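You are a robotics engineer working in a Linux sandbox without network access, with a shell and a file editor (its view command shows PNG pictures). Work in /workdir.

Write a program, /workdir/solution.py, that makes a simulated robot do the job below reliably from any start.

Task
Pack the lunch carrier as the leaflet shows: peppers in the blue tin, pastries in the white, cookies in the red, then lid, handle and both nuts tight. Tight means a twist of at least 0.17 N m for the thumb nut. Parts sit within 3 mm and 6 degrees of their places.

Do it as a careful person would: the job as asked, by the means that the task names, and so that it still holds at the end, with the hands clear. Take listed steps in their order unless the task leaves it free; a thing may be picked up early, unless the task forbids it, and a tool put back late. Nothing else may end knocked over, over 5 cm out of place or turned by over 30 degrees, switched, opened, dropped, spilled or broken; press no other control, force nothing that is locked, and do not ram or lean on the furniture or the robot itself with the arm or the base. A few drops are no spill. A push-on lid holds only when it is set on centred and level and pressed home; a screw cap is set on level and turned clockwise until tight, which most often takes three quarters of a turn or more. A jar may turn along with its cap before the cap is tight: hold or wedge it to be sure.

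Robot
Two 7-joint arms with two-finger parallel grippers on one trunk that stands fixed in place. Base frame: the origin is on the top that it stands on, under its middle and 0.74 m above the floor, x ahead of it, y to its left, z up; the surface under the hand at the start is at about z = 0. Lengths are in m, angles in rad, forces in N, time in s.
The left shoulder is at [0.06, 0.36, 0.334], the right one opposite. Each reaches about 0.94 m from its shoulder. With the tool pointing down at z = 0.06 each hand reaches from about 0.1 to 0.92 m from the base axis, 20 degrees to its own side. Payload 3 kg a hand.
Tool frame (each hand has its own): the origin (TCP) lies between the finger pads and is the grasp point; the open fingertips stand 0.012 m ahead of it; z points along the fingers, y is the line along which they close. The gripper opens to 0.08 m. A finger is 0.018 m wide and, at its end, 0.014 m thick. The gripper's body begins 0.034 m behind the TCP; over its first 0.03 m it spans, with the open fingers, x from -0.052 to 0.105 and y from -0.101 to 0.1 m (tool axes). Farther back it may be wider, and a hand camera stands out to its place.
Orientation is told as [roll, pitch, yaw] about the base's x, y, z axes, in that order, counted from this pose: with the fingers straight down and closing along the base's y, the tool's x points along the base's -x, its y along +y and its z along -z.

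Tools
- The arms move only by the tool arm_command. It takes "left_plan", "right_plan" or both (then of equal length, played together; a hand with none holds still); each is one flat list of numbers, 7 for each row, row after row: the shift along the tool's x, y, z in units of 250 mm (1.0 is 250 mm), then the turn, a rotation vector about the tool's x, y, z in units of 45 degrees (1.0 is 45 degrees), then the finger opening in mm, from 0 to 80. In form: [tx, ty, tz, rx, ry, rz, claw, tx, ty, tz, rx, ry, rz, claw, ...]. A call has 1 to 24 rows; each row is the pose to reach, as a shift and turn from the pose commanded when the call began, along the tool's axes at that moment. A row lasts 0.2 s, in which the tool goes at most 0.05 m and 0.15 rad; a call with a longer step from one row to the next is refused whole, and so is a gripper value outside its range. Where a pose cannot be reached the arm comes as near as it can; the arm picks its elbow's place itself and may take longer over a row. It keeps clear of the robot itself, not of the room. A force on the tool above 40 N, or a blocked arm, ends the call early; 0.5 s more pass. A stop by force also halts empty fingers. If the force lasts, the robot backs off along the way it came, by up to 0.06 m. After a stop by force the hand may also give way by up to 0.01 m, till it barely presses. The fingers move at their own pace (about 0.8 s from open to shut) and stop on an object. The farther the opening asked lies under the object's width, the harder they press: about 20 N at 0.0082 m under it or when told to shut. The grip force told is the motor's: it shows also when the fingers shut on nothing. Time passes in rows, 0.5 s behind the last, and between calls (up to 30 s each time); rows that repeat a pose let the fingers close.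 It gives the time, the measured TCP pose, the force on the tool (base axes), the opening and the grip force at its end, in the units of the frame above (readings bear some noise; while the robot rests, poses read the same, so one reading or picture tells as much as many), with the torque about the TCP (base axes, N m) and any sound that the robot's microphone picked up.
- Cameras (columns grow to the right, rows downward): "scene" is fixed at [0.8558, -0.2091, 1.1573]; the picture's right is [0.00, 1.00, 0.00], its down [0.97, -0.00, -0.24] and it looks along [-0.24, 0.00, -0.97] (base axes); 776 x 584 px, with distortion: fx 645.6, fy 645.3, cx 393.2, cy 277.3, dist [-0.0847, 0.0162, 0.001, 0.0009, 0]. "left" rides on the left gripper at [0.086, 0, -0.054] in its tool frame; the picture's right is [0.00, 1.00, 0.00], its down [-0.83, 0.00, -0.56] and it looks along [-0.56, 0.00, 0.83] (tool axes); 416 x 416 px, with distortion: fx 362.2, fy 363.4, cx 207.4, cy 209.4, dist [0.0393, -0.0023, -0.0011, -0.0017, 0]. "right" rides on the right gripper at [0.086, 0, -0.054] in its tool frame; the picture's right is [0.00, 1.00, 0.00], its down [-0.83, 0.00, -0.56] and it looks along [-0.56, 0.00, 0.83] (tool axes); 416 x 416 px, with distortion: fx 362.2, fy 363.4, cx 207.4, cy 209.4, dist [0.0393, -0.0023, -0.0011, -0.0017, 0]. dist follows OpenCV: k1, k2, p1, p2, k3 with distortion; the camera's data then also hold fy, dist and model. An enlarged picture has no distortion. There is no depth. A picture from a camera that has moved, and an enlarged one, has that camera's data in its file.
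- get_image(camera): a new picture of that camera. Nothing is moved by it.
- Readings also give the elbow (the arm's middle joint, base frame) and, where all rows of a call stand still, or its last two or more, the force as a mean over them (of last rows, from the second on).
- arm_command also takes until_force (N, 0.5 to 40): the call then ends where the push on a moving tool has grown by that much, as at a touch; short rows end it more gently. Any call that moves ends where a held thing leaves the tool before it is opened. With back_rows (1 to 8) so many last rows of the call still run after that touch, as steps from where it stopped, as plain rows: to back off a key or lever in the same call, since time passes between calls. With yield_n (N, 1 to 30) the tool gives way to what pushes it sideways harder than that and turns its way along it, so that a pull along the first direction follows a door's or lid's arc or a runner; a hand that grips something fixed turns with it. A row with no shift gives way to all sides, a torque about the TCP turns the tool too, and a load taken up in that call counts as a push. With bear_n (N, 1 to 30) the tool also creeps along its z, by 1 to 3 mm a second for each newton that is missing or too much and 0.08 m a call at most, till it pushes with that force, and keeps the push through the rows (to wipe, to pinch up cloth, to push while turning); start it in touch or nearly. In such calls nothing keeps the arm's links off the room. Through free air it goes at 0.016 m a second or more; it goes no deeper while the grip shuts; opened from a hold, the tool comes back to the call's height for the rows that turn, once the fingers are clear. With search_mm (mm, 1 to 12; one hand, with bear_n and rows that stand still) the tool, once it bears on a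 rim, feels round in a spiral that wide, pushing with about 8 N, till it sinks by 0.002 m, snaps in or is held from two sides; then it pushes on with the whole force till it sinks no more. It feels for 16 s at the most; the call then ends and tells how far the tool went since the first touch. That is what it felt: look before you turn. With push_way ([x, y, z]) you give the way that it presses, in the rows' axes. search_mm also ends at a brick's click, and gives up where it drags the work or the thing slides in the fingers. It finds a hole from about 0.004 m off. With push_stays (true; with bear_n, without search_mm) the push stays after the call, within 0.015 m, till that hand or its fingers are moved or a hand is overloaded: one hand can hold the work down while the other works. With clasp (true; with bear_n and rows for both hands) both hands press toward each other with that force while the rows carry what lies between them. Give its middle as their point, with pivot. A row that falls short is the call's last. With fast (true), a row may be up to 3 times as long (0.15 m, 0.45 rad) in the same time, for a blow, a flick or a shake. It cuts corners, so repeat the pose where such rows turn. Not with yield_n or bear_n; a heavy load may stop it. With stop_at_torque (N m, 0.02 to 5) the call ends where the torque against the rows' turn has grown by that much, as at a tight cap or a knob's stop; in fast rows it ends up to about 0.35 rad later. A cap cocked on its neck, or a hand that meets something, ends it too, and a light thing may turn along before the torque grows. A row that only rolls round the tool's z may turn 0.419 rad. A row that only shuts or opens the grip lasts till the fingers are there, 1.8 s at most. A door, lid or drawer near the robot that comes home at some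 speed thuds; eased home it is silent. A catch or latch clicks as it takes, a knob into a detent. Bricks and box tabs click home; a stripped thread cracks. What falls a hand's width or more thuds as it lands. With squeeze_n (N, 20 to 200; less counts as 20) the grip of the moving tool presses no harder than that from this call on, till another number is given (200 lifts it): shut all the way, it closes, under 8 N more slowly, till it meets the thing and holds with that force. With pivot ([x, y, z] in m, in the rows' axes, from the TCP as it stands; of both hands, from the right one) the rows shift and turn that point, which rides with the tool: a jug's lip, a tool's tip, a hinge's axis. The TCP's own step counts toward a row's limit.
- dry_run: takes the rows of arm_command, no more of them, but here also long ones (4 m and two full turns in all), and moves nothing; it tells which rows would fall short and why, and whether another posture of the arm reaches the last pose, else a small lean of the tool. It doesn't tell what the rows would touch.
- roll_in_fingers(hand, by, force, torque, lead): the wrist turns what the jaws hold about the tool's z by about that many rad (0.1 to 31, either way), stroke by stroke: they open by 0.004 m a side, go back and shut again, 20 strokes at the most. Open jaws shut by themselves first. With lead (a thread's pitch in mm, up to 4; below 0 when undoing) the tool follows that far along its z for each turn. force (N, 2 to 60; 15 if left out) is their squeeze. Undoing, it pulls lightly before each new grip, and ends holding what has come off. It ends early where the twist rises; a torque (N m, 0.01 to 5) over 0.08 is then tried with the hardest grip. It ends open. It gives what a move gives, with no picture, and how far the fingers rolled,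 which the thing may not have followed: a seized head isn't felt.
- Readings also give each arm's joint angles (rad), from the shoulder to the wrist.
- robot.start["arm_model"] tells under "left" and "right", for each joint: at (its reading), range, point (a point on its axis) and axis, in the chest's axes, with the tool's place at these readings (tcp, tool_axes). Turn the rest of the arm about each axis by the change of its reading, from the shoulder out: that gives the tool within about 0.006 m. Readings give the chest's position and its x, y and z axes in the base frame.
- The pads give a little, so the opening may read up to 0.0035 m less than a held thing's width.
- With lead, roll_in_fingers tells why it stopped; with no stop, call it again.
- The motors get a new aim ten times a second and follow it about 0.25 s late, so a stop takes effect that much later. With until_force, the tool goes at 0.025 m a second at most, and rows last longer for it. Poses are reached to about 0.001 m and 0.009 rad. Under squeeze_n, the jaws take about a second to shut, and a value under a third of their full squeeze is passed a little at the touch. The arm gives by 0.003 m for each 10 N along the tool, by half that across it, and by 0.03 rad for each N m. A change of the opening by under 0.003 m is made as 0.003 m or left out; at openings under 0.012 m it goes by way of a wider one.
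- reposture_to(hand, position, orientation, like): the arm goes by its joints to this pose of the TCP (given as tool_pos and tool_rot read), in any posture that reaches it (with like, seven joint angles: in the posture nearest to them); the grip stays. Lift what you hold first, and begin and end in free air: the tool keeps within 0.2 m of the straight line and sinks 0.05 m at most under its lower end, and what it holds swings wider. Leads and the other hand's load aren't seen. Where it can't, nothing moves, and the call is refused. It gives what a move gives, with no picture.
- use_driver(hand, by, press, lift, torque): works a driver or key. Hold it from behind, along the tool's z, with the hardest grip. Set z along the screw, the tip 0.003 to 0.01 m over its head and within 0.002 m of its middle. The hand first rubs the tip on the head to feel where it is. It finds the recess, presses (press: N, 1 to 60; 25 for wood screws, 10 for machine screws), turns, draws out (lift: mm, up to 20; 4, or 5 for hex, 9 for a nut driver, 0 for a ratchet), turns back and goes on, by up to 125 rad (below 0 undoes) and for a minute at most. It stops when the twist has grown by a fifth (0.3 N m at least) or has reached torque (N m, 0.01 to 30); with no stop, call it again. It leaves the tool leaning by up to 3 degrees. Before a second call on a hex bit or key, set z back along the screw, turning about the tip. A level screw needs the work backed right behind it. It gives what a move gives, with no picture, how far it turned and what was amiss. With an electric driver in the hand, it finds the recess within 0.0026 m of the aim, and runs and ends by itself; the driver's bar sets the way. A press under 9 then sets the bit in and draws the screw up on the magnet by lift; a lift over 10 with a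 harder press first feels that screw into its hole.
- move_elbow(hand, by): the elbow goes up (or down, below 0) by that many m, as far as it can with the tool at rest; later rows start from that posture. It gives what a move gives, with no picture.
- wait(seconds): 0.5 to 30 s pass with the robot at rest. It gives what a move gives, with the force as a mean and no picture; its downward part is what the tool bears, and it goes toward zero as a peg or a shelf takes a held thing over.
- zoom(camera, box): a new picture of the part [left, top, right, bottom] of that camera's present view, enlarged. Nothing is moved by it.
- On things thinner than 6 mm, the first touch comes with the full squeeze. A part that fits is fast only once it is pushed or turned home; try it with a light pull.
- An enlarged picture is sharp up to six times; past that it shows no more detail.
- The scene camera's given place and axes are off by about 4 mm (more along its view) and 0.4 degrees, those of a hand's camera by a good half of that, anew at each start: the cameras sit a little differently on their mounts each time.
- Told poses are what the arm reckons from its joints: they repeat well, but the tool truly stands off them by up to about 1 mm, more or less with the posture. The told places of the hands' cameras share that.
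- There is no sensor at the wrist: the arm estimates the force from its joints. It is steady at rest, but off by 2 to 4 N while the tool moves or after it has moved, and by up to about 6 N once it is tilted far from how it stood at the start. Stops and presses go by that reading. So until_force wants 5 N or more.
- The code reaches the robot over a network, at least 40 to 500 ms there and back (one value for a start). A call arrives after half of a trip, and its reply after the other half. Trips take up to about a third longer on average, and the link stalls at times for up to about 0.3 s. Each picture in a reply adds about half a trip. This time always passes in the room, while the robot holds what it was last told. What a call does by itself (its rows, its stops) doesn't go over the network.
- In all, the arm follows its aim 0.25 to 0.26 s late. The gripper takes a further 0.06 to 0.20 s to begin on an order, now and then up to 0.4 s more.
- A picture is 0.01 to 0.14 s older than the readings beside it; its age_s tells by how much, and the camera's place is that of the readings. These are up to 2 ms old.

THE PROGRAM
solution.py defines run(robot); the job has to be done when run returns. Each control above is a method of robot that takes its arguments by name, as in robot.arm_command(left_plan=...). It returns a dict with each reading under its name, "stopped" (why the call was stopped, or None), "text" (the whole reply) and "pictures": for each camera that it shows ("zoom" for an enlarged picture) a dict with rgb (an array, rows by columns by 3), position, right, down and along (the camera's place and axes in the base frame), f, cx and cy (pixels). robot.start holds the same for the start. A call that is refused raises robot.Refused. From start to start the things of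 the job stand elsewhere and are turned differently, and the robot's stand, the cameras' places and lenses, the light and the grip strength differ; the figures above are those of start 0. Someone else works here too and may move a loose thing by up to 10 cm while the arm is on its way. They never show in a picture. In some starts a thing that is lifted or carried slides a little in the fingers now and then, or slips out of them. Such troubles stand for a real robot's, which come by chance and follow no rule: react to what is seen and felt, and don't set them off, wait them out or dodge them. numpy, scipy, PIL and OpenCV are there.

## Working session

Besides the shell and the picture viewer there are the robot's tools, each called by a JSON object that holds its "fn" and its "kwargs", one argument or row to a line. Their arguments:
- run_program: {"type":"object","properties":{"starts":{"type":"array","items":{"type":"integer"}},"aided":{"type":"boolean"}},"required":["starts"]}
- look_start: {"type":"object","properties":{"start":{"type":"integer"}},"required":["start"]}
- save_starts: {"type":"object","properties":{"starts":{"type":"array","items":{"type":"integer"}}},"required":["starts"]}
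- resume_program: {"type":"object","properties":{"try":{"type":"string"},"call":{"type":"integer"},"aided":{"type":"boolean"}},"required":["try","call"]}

Start 0 reads:
time_s: 0.0
left_tool_pos: [0.6325, 0.2761, 0.3113]
left_tool_rot: [0.0, 0.0, 0.0]
left_ft_force: [0.0, 0.0, 0.0]
left_ft_torque: [0.0, 0.0, 0.0]
left_gripper_width: 0.08
left_gripper_force: 0.0
left_joint angles: [0.063, 0.112, 0.086, 1.984, -0.012, 1.047, 0.154]
left_elbow: [0.1761, 0.3459, 0.6389]
right_tool_pos: [0.5936, -0.2359, 0.2732]
right_tool_rot: [0.0, 0.0, 0.0]
right_ft_force: [0.0, 0.0, 0.0]
right_ft_torque: [0.0, 0.0, 0.0]
right_gripper_width: 0.08
right_gripper_force: 0.1
right_joint angles: [0.134, 0.065, 0.094, 2.149, -0.007, 0.929, 0.234]
right_elbow: [0.1608, -0.3392, 0.6441]
chest position: [-0.0001, 0.0, 0.334]
chest axes: [[1.0, 0.0, 0.0], [0.0, 1.0, 0.0], [0.0, 0.0, 1.0]]
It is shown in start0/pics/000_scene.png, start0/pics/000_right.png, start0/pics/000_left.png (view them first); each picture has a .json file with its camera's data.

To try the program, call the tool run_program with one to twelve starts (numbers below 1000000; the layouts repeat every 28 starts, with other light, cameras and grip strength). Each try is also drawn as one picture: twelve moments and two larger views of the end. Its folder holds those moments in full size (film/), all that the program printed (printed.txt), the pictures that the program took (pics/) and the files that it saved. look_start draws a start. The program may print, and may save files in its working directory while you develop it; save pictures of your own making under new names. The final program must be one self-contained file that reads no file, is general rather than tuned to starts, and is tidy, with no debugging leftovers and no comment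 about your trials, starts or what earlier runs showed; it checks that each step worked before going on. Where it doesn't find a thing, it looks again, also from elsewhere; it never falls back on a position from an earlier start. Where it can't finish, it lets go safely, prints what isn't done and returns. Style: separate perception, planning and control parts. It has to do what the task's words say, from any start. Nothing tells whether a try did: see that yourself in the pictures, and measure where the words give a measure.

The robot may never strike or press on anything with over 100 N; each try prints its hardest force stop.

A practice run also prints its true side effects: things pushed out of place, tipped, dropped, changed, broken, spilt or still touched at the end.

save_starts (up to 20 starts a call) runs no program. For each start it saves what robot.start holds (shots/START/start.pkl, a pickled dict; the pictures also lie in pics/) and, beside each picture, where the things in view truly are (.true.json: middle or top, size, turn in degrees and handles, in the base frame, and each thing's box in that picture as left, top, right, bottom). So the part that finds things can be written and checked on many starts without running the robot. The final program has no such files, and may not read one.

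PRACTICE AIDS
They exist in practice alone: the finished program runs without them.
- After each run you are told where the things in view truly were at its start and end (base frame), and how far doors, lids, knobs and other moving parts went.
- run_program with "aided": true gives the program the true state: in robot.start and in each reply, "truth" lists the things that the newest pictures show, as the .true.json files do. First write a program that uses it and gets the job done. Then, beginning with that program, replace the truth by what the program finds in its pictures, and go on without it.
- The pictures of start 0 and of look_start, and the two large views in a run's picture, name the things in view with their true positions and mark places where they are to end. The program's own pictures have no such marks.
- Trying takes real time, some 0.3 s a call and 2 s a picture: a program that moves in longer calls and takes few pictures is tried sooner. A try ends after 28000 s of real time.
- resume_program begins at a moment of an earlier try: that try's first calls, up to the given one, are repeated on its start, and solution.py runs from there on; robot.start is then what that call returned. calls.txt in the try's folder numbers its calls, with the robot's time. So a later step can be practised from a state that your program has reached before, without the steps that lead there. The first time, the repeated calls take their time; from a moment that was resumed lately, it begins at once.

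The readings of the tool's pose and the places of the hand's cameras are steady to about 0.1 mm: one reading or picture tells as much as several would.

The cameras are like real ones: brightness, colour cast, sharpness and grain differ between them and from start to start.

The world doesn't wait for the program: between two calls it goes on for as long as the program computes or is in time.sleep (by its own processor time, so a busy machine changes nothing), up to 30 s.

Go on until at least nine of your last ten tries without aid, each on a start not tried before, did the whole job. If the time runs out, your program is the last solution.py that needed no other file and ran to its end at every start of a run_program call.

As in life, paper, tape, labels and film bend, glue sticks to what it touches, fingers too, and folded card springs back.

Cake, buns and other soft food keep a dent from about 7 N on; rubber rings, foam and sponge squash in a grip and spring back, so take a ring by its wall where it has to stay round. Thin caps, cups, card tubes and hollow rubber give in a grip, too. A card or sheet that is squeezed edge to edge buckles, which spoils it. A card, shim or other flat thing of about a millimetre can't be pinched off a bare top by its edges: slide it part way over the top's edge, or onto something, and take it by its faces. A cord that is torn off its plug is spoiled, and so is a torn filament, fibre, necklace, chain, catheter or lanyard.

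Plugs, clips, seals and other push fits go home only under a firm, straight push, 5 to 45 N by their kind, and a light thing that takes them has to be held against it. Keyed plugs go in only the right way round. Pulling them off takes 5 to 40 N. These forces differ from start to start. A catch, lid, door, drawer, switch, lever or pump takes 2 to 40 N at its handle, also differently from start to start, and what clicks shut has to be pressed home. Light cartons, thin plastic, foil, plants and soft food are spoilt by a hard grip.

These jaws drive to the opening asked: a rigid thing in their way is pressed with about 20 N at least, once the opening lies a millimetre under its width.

```bash
cd /workdir; ls -laR . | head -50; for f in start0/pics/*.json; do echo $f; cat $f; echo; done
```

```text
.:
total 16
drwxr-xr-x  4 agent agent 4096 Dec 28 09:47 .
drwxr-xr-x 22 root  root  4096 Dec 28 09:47 ..
drwxr-xr-x  2 agent agent 4096 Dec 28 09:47 pics
drwxr-xr-x  3 agent agent 4096 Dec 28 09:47 start0

./pics:
total 8
drwxr-xr-x 2 agent agent 4096 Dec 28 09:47 .
drwxr-xr-x 4 agent agent 4096 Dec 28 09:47 ..

./start0:
total 12
drwxr-xr-x 3 agent agent 4096 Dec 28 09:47 .
drwxr-xr-x 4 agent agent 4096 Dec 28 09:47 ..
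drwxr-xr-x 2 agent agent 4096 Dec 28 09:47 pics

./start0/pics:
total 1220
drwxr-xr-x 2 agent agent   4096 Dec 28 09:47 .
drwxr-xr-x 3 agent agent   4096 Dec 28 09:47 ..
-rw-r--r-- 1 agent agent    274 Jan  1  1970 000_left.json
-rw-r--r-- 1 agent agent 250031 Jan  1  1970 000_left.png
-rw-r--r-- 1 agent agent    273 Jan  1  1970 000_right.json
-rw-r--r-- 1 agent agent 241450 Jan  1  1970 000_right.png
-rw-r--r-- 1 agent agent    272 Jan  1  1970 000_scene.json
-rw-r--r-- 1 agent agent 731700 Jan  1  1970 000_scene.png
start0/pics/000_left.json
{"position": [0.547, 0.2767, 0.3659], "right": [0.0003, 1.0, 0.0006], "down": [0.8263, -0.0006, 0.5633], "along": [0.5633, 0.0003, -0.8263], "f": 362.2, "cx": 207.4, "cy": 209.4, "fy": 363.4, "dist": [0.0393, -0.0023, -0.0011, -0.0017, 0], "model": "radial", "age_s": 0.026}
start0/pics/000_right.json
{"position": [0.5087, -0.2356, 0.3282], "right": [0.0, 1.0, 0.0002], "down": [0.8266, -0.0001, 0.5629], "along": [0.5629, 0.0001, -0.8266], "f": 362.2, "cx": 207.4, "cy": 209.4, "fy": 363.4, "dist": [0.0393, -0.0023, -0.0011, -0.0017, 0], "model": "radial", "age_s": 0.053}
start0/pics/000_scene.json
{"position": [0.8558, -0.2091, 1.1573], "right": [0.0015, 1.0, 0.0], "down": [0.9708, -0.0014, -0.2399], "along": [-0.2399, 0.0004, -0.9708], "f": 645.6, "cx": 393.2, "cy": 277.3, "fy": 645.3, "dist": [-0.0847, 0.0162, 0.001, 0.0009, 0], "model": "radial", "age_s": 0.105}
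```

View /workdir/start0/pics/000_scene.png

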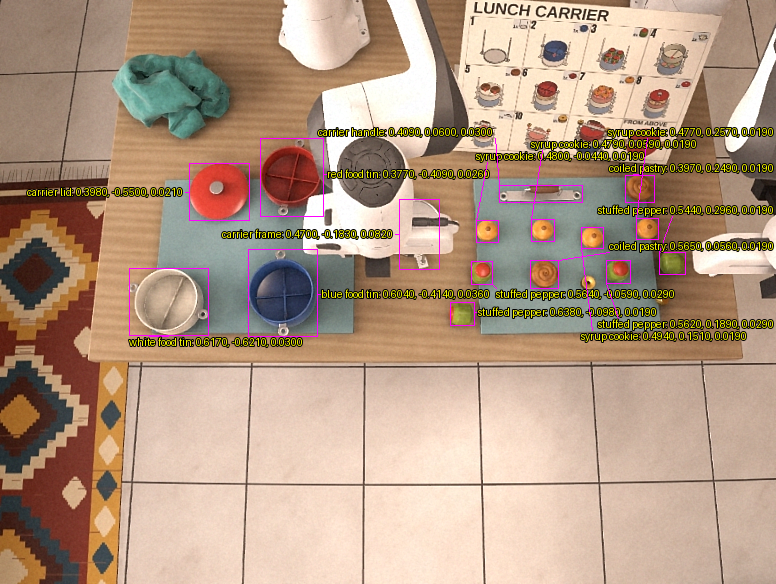

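View /workdir/start0/pics/000_right.png

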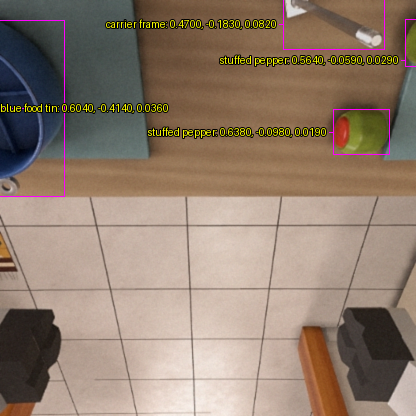

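View /workdir/start0/pics/000_left.png

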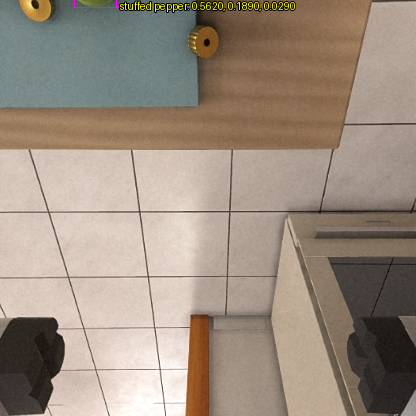

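{"fn": "save_starts", "kwargs": {
  "starts": [0,1,2,3,4,5,6,7,8,9,10,11,12,13]
}}

```text
shots/0: start.pkl, pics/000_scene.true.json, pics/000_right.true.json, pics/000_left.true.json
shots/1: start.pkl, pics/000_scene.true.json, pics/000_right.true.json, pics/000_left.true.json
shots/2: start.pkl, pics/000_scene.true.json, pics/000_right.true.json, pics/000_left.true.json
shots/3: start.pkl, pics/000_scene.true.json, pics/000_right.true.json, pics/000_left.true.json
shots/4: start.pkl, pics/000_scene.true.json, pics/000_right.true.json, pics/000_left.true.json
shots/5: start.pkl, pics/000_scene.true.json, pics/000_right.true.json, pics/000_left.true.json
shots/6: start.pkl, pics/000_scene.true.json, pics/000_right.true.json, pics/000_left.true.json
shots/7: start.pkl, pics/000_scene.true.json, pics/000_right.true.json, pics/000_left.true.json
shots/8: start.pkl, pics/000_scene.true.json, pics/000_right.true.json, pics/000_left.true.json
shots/9: start.pkl, pics/000_scene.true.json, pics/000_right.true.json, pics/000_left.true.json
shots/10: start.pkl, pics/000_scene.true.json, pics/000_right.true.json, pics/000_left.true.json
shots/11: start.pkl, pics/000_scene.true.json, pics/000_right.true.json, pics/000_left.true.json
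shots/12: start.pkl, pics/000_scene.true.json, pics/000_right.true.json, pics/000_left.true.json
shots/13: start.pkl, pics/000_scene.true.json, pics/000_right.true.json, pics/000_left.true.json
```

```bash
cd /workdir; nproc; free -g; python3 -c "import cv2,numpy,scipy,sys;print(cv2.__version__,numpy.__version__,scipy.__version__,sys.version)"; pip list 2>/dev/null | head -80
```

```text
2
               total        used        free      shared  buff/cache   available
Mem:               3           0           3           0           0           3
Swap:              0           0           0
4.12.0 2.3.5 1.16.1 3.13.15 (main, Aug  5 2026, 12:25:43) [GCC 15.3.0]
```

{"fn": "save_starts", "kwargs": {
  "starts": [14,15,16,17,18,19,20,21,22,23,24,25,26,27]
}}

```text
shots/14: start.pkl, pics/000_scene.true.json, pics/000_right.true.json, pics/000_left.true.json
shots/15: start.pkl, pics/000_scene.true.json, pics/000_right.true.json, pics/000_left.true.json
shots/16: start.pkl, pics/000_scene.true.json, pics/000_right.true.json, pics/000_left.true.json
shots/17: start.pkl, pics/000_scene.true.json, pics/000_right.true.json, pics/000_left.true.json
shots/18: start.pkl, pics/000_scene.true.json, pics/000_right.true.json, pics/000_left.true.json
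shots/19: start.pkl, pics/000_scene.true.json, pics/000_right.true.json, pics/000_left.true.json
shots/20: start.pkl, pics/000_scene.true.json, pics/000_right.true.json, pics/000_left.true.json
shots/21: start.pkl, pics/000_scene.true.json, pics/000_right.true.json, pics/000_left.true.json
shots/22: start.pkl, pics/000_scene.true.json, pics/000_right.true.json, pics/000_left.true.json
shots/23: start.pkl, pics/000_scene.true.json, pics/000_right.true.json, pics/000_left.true.json
shots/24: start.pkl, pics/000_scene.true.json, pics/000_right.true.json, pics/000_left.true.json
shots/25: start.pkl, pics/000_scene.true.json, pics/000_right.true.json, pics/000_left.true.json
shots/26: start.pkl, pics/000_scene.true.json, pics/000_right.true.json, pics/000_left.true.json
shots/27: start.pkl, pics/000_scene.true.json, pics/000_right.true.json, pics/000_left.true.json
```

```bash
cd /workdir; ls shots/0 shots/0/pics; cat shots/0/pics/000_scene.true.json; echo; cat shots/0/pics/000_left.true.json; python3 -c "
import pickle
d=pickle.load(open('shots/0/start.pkl','rb'))
for k,v in d.items():
    if k=='pictures':
        for c,p in v.items(): print(c,{a:(b if a!='rgb' else b.shape) for a,b in p.items()})
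    else: print(k,':',v)
"
```

```text
shots/0:
pics
start.pkl

shots/0/pics:
000_left.json
000_left.png
000_left.true.json
000_right.json
000_right.png
000_right.true.json
000_scene.json
000_scene.png
000_scene.true.json
{"time_s": 0.0, "things": [{"name": "carrier frame", "centre": [0.47, -0.183, 0.082], "size": [0.16, 0.114, 0.165], "yaw": 16.0, "tilt": 0, "foot_top_z": [0.0, 0.165], "box": [399, 199, 439, 269]}, {"name": "blue food tin", "centre": [0.604, -0.414, 0.036], "size": [0.158, 0.114, 0.056], "yaw": 4.0, "tilt": 0, "foot_top_z": [0.008, 0.064], "box": [248, 249, 317, 336]}, {"name": "white food tin", "centre": [0.617, -0.621, 0.03], "size": [0.158, 0.114, 0.044], "yaw": 69.0, "tilt": 0, "foot_top_z": [0.008, 0.052], "box": [129, 268, 208, 335]}, {"name": "red food tin", "centre": [0.377, -0.409, 0.026], "size": [0.158, 0.114, 0.036], "yaw": 169.0, "tilt": 0, "foot_top_z": [0.008, 0.044], "box": [260, 138, 323, 216]}, {"name": "stuffed pepper", "centre": [0.638, -0.098, 0.019], "size": [0.04, 0.04, 0.041], "yaw": 173.0, "tilt": 86, "foot_top_z": [-0.01, 0.049], "box": [450, 302, 474, 325]}, {"name": "stuffed pepper", "centre": [0.564, -0.059, 0.029], "size": [0.04, 0.04, 0.041], "yaw": 96.0, "tilt": 0, "foot_top_z": [0.008, 0.049], "box": [471, 261, 492, 284]}, {"name": "stuffed pepper", "centre": [0.562, 0.189, 0.029], "size": [0.04, 0.04, 0.041], "yaw": -83.0, "tilt": 0, "foot_top_z": [0.008, 0.049], "box": [606, 260, 630, 283]}, {"name": "stuffed pepper", "centre": [0.544, 0.296, 0.019], "size": [0.04, 0.04, 0.041], "yaw": 3.0, "tilt": 86, "foot_top_z": [-0.01, 0.049], "box": [659, 252, 685, 274]}, {"name": "coiled pastry", "centre": [0.565, 0.056, 0.019], "size": [0.05, 0.05, 0.021], "yaw": 19.0, "tilt": 0, "foot_top_z": [0.008, 0.029], "box": [530, 260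, 558, 288]}, {"name": "coiled pastry", "centre": [0.397, 0.249, 0.019], "size": [0.05, 0.05, 0.021], "yaw": -128.0, "tilt": 0, "foot_top_z": [0.008, 0.029], "box": [625, 175, 654, 202]}, {"name": "syrup cookie", "centre": [0.48, -0.044, 0.019], "size": [0.04, 0.04, 0.022], "yaw": 160.0, "tilt": 0, "foot_top_z": [0.008, 0.03], "box": [476, 220, 498, 242]}, {"name": "syrup cookie", "centre": [0.479, 0.059, 0.019], "size": [0.04, 0.04, 0.022], "yaw": 91.0, "tilt": 0, "foot_top_z": [0.008, 0.03], "box": [531, 219, 554, 241]}, {"name": "syrup cookie", "centre": [0.494, 0.151, 0.019], "size": [0.04, 0.04, 0.022], "yaw": 100.0, "tilt": 0, "foot_top_z": [0.008, 0.03], "box": [581, 227, 603, 248]}, {"name": "syrup cookie", "centre": [0.477, 0.257, 0.019], "size": [0.04, 0.04, 0.022], "yaw": -14.0, "tilt": 0, "foot_top_z": [0.008, 0.03], "box": [636, 218, 658, 239]}, {"name": "carrier lid", "centre": [0.398, -0.55, 0.021], "size": [0.114, 0.114, 0.026], "yaw": -179.0, "tilt": 0, "foot_top_z": [0.008, 0.034], "box": [189, 163, 249, 220]}, {"name": "carrier handle", "centre": [0.409, 0.06, 0.03], "size": [0.158, 0.02, 0.044], "yaw": 91.0, "tilt": 0, "foot_top_z": [0.008, 0.052], "box": [499, 185, 582, 202]}]}
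{"time_s": 0.0, "things": [{"name": "carrier frame", "centre": [0.47, -0.183, 0.082], "size": [0.16, 0.114, 0.165], "yaw": 16.0, "tilt": 0, "foot_top_z": [0.0, 0.165]}, {"name": "blue food tin", "centre": [0.604, -0.414, 0.036], "size": [0.158, 0.114, 0.056], "yaw": 4.0, "tilt": 0, "foot_top_z": [0.008, 0.064]}, {"name": "white food tin", "centre": [0.617, -0.621, 0.03], "size": [0.158, 0.114, 0.044], "yaw": 69.0, "tilt": 0, "foot_top_z": [0.008, 0.052]}, {"name": "red food tin", "centre": [0.377, -0.409, 0.026], "size": [0.158, 0.114, 0.036], "yaw": 169.0, "tilt": 0, "foot_top_z": [0.008, 0.044]}, {"name": "stuffed pepper", "centre": [0.638, -0.098, 0.019], "size": [0.04, 0.04, 0.041], "yaw": 173.0, "tilt": 86, "foot_top_z": [-0.01, 0.049]}, {"name": "stuffed pepper", "centre": [0.564, -0.059, 0.029], "size": [0.04, 0.04, 0.041], "yaw": 96.0, "tilt": 0, "foot_top_z": [0.008, 0.049]}, {"name": "stuffed pepper", "centre": [0.562, 0.189, 0.029], "size": [0.04, 0.04, 0.041], "yaw": -83.0, "tilt": 0, "foot_top_z": [0.008, 0.049], "box": [74, -4, 116, 7]}, {"name": "stuffed pepper", "centre": [0.544, 0.296, 0.019], "size": [0.04, 0.04, 0.041], "yaw": 3.0, "tilt": 86, "foot_top_z": [-0.01, 0.049]}, {"name": "coiled pastry", "centre": [0.565, 0.056, 0.019], "size": [0.05, 0.05, 0.021], "yaw": 19.0, "tilt": 0, "foot_top_z": [0.008, 0.029]}, {"name": "coiled pastry", "centre": [0.397, 0.249, 0.019], "size": [0.05, 0.05, 0.021], "yaw": -128.0, "tilt": 0, "foot_top_z": [0.008, 0.029]}, {"name": "syrup cookie", "centre": [0.48, -0.044, 0.019], "size": [0.04, 0.04, 0.022], "yaw": 160.0, "tilt": 0, "foot_top_z": [0.008, 0.03]}, {"name": "syrup cookie", "centre": [0.479, 0.059, 0.019], "size": [0.04, 0.04, 0.022], "yaw": 91.0, "tilt": 0, "foot_top_z": [0.008, 0.03]}, {"name": "syrup cookie",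 "centre": [0.494, 0.151, 0.019], "size": [0.04, 0.04, 0.022], "yaw": 100.0, "tilt": 0, "foot_top_z": [0.008, 0.03]}, {"name": "syrup cookie", "centre": [0.477, 0.257, 0.019], "size": [0.04, 0.04, 0.022], "yaw": -14.0, "tilt": 0, "foot_top_z": [0.008, 0.03]}, {"name": "carrier lid", "centre": [0.398, -0.55, 0.021], "size": [0.114, 0.114, 0.026], "yaw": -179.0, "tilt": 0, "foot_top_z": [0.008, 0.034]}, {"name": "carrier handle", "centre": [0.409, 0.06, 0.03], "size": [0.158, 0.02, 0.044], "yaw": 91.0, "tilt": 0, "foot_top_z": [0.008, 0.052]}]}stopped : None
text : time_s: 0.0
left_tool_pos: [0.6325, 0.2761, 0.3113]
left_tool_rot: [0.0, 0.0, 0.0]
left_ft_force: [0.0, 0.0, 0.0]
left_ft_torque: [0.0, 0.0, 0.0]
left_gripper_width: 0.08
left_gripper_force: 0.0
left_joint angles: [0.063, 0.112, 0.086, 1.984, -0.012, 1.047, 0.154]
left_elbow: [0.1761, 0.3459, 0.6389]
right_tool_pos: [0.5936, -0.2359, 0.2732]
right_tool_rot: [0.0, 0.0, 0.0]
right_ft_force: [0.0, 0.0, 0.0]
right_ft_torque: [0.0, 0.0, 0.0]
right_gripper_width: 0.08
right_gripper_force: 0.1
right_joint angles: [0.134, 0.065, 0.094, 2.149, -0.007, 0.929, 0.234]
right_elbow: [0.1608, -0.3392, 0.6441]
chest position: [-0.0001, 0.0, 0.334]
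chest axes: [[1.0, 0.0, 0.0], [0.0, 1.0, 0.0], [0.0, 0.0, 1.0]]
time_s : 0.0
left_tool_pos : [0.6325, 0.2761, 0.3113]
left_tool_rot : [0.0, 0.0, 0.0]
left_ft_force : [0.0, 0.0, 0.0]
left_ft_torque : [0.0, 0.0, 0.0]
left_gripper_width : 0.08
left_gripper_force : 0.0
left_joint angles : [0.063, 0.112, 0.086, 1.984, -0.012, 1.047, 0.154]
left_elbow : [0.1761, 0.3459, 0.6389]
right_tool_pos : [0.5936, -0.2359, 0.2732]
right_tool_rot : [0.0, 0.0, 0.0]
right_ft_force : [0.0, 0.0, 0.0]
right_ft_torque : [0.0, 0.0, 0.0]
right_gripper_width : 0.08
right_gripper_force : 0.1
right_joint angles : [0.134, 0.065, 0.094, 2.149, -0.007, 0.929, 0.234]
right_elbow : [0.1608, -0.3392, 0.6441]
chest position : [-0.0001, 0.0, 0.334]
chest axes : [[1.0, 0.0, 0.0], [0.0, 1.0, 0.0], [0.0, 0.0, 1.0]]
scene {'position': array([ 0.8558, -0.2091,  1.1573]), 'right': array([0.0015, 1.    , 0.    ]), 'down': array([ 0.9708, -0.0014, -0.2399]), 'along': array([-2.399e-01,  4.000e-04, -9.708e-01]), 'f': 645.6, 'cx': 393.2, 'cy': 277.3, 'fy': 645.3, 'dist': array([-0.0847,  0.0162,  0.001 ,  0.0009,  0.    ]), 'model': 'radial', 'age_s': 0.105, 'rgb': (584, 776, 3)}
right {'position': array([ 0.5087, -0.2356,  0.3282]), 'right': array([0.e+00, 1.e+00, 2.e-04]), 'down': array([ 8.266e-01, -1.000e-04,  5.629e-01]), 'along': array([ 5.629e-01,  1.000e-04, -8.266e-01]), 'f': 362.2, 'cx': 207.4, 'cy': 209.4, 'fy': 363.4, 'dist': array([ 0.0393, -0.0023, -0.0011, -0.0017,  0.    ]), 'model': 'radial', 'age_s': 0.053, 'rgb': (416, 416, 3)}
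left {'position': array([0.547 , 0.2767, 0.3659]), 'right': array([3.e-04, 1.e+00, 6.e-04]), 'down': array([ 8.263e-01, -6.000e-04,  5.633e-01]), 'along': array([ 5.633e-01,  3.000e-04, -8.263e-01]), 'f': 362.2, 'cx': 207.4, 'cy': 209.4, 'fy': 363.4, 'dist': array([ 0.0393, -0.0023, -0.0011, -0.0017,  0.    ]), 'model': 'radial', 'age_s': 0.026, 'rgb': (416, 416, 3)}
arm_model : {'left': {'at': [0.06318, 0.11135, 0.085, 1.98357, -0.01134, 1.04667, 0.15376], 'range': [[-2.86234, 2.86234], [-1.72788, 1.72788], [-2.86234, 2.86234], [0.10472, 3.03687], [-2.86234, 2.86234], [-0.57596, 3.12414], [-3.64774, 2.07694]], 'point': [[0.06, 0.36, 0.0], [0.06, 0.36, 0.0], [0.0951, 0.3578, 0.3141], [0.1761, 0.3456, 0.3049], [0.5457, 0.2895, 0.1843], [0.5457, 0.2895, 0.1843], [0.6327, 0.2761, 0.0773]], 'axis': [[0.0, 0.0, -1.0], [0.0632, 0.998, 0.0], [-0.1109, 0.007, -0.9938], [0.1471, 0.9891, -0.0094], [-0.8558, 0.1321, 0.5002], [0.1528, 0.9883, 0.0004], [-0.0005, -0.0004, 1.0]], 'slides': [False, False, False, False, False, False, False], 'tcp': [0.6327, 0.2761, -0.0227], 'tool_axes': [[-1.0, -0.0004, -0.0005], [-0.0004, 1.0, 0.0004], [0.0005, 0.0004, -1.0]]}, 'right': {'at': [0.13491, 0.0651, 0.0946, 2.1478, -0.00768, 0.92886, 0.2337], 'range': [[-2.86234, 2.86234], [-1.72788, 1.72788], [-2.86234, 2.86234], [0.10472, 3.03687], [-2.86234, 2.86234], [-0.57596, 3.12414], [-3.64774, 2.07694]], 'point': [[0.06, -0.36, 0.0], [0.06, -0.36, 0.0], [0.0803, -0.3572, 0.3154], [0.1605, -0.3385, 0.31], [0.5079, -0.2564, 0.1463], [0.5079, -0.2564, 0.1463], [0.5936, -0.236, 0.0393]], 'axis': [[0.0, 0.0, 1.0], [-0.1345, 0.9909, 0.0], [0.0644, 0.0087, 0.9979], [-0.2272, 0.9738, 0.0061], [0.7793, 0.1856, -0.5985], [-0.2317, 0.9728, 0.0], [0.0003, 0.0001, -1.0]], 'slides': [False, False, False, False,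 False, False, False], 'tcp': [0.5936, -0.236, -0.0607], 'tool_axes': [[-1.0, -0.0001, -0.0003], [-0.0001, 1.0, 0.0001], [0.0003, 0.0001, -1.0]]}}
```

```bash
cd /workdir; mkdir -p v; python3 -c "
import cv2,numpy as np
for b in range(4):
    ims=[cv2.imread(f'shots/{i}/pics/000_scene.png') for i in range(b*6+1,b*6+7)]
    cv2.imwrite(f'v/m{b}.png',np.vstack([np.hstack(ims[0:2]),np.hstack(ims[2:4]),np.hstack(ims[4:6])]))
im=cv2.imread('shots/0/pics/000_scene.png')
cv2.imwrite('v/leaf.png',cv2.resize(im[0:180,450:730],None,fx=5,fy=5,interpolation=cv2.INTER_CUBIC))
"
```

```text
(no output)
```

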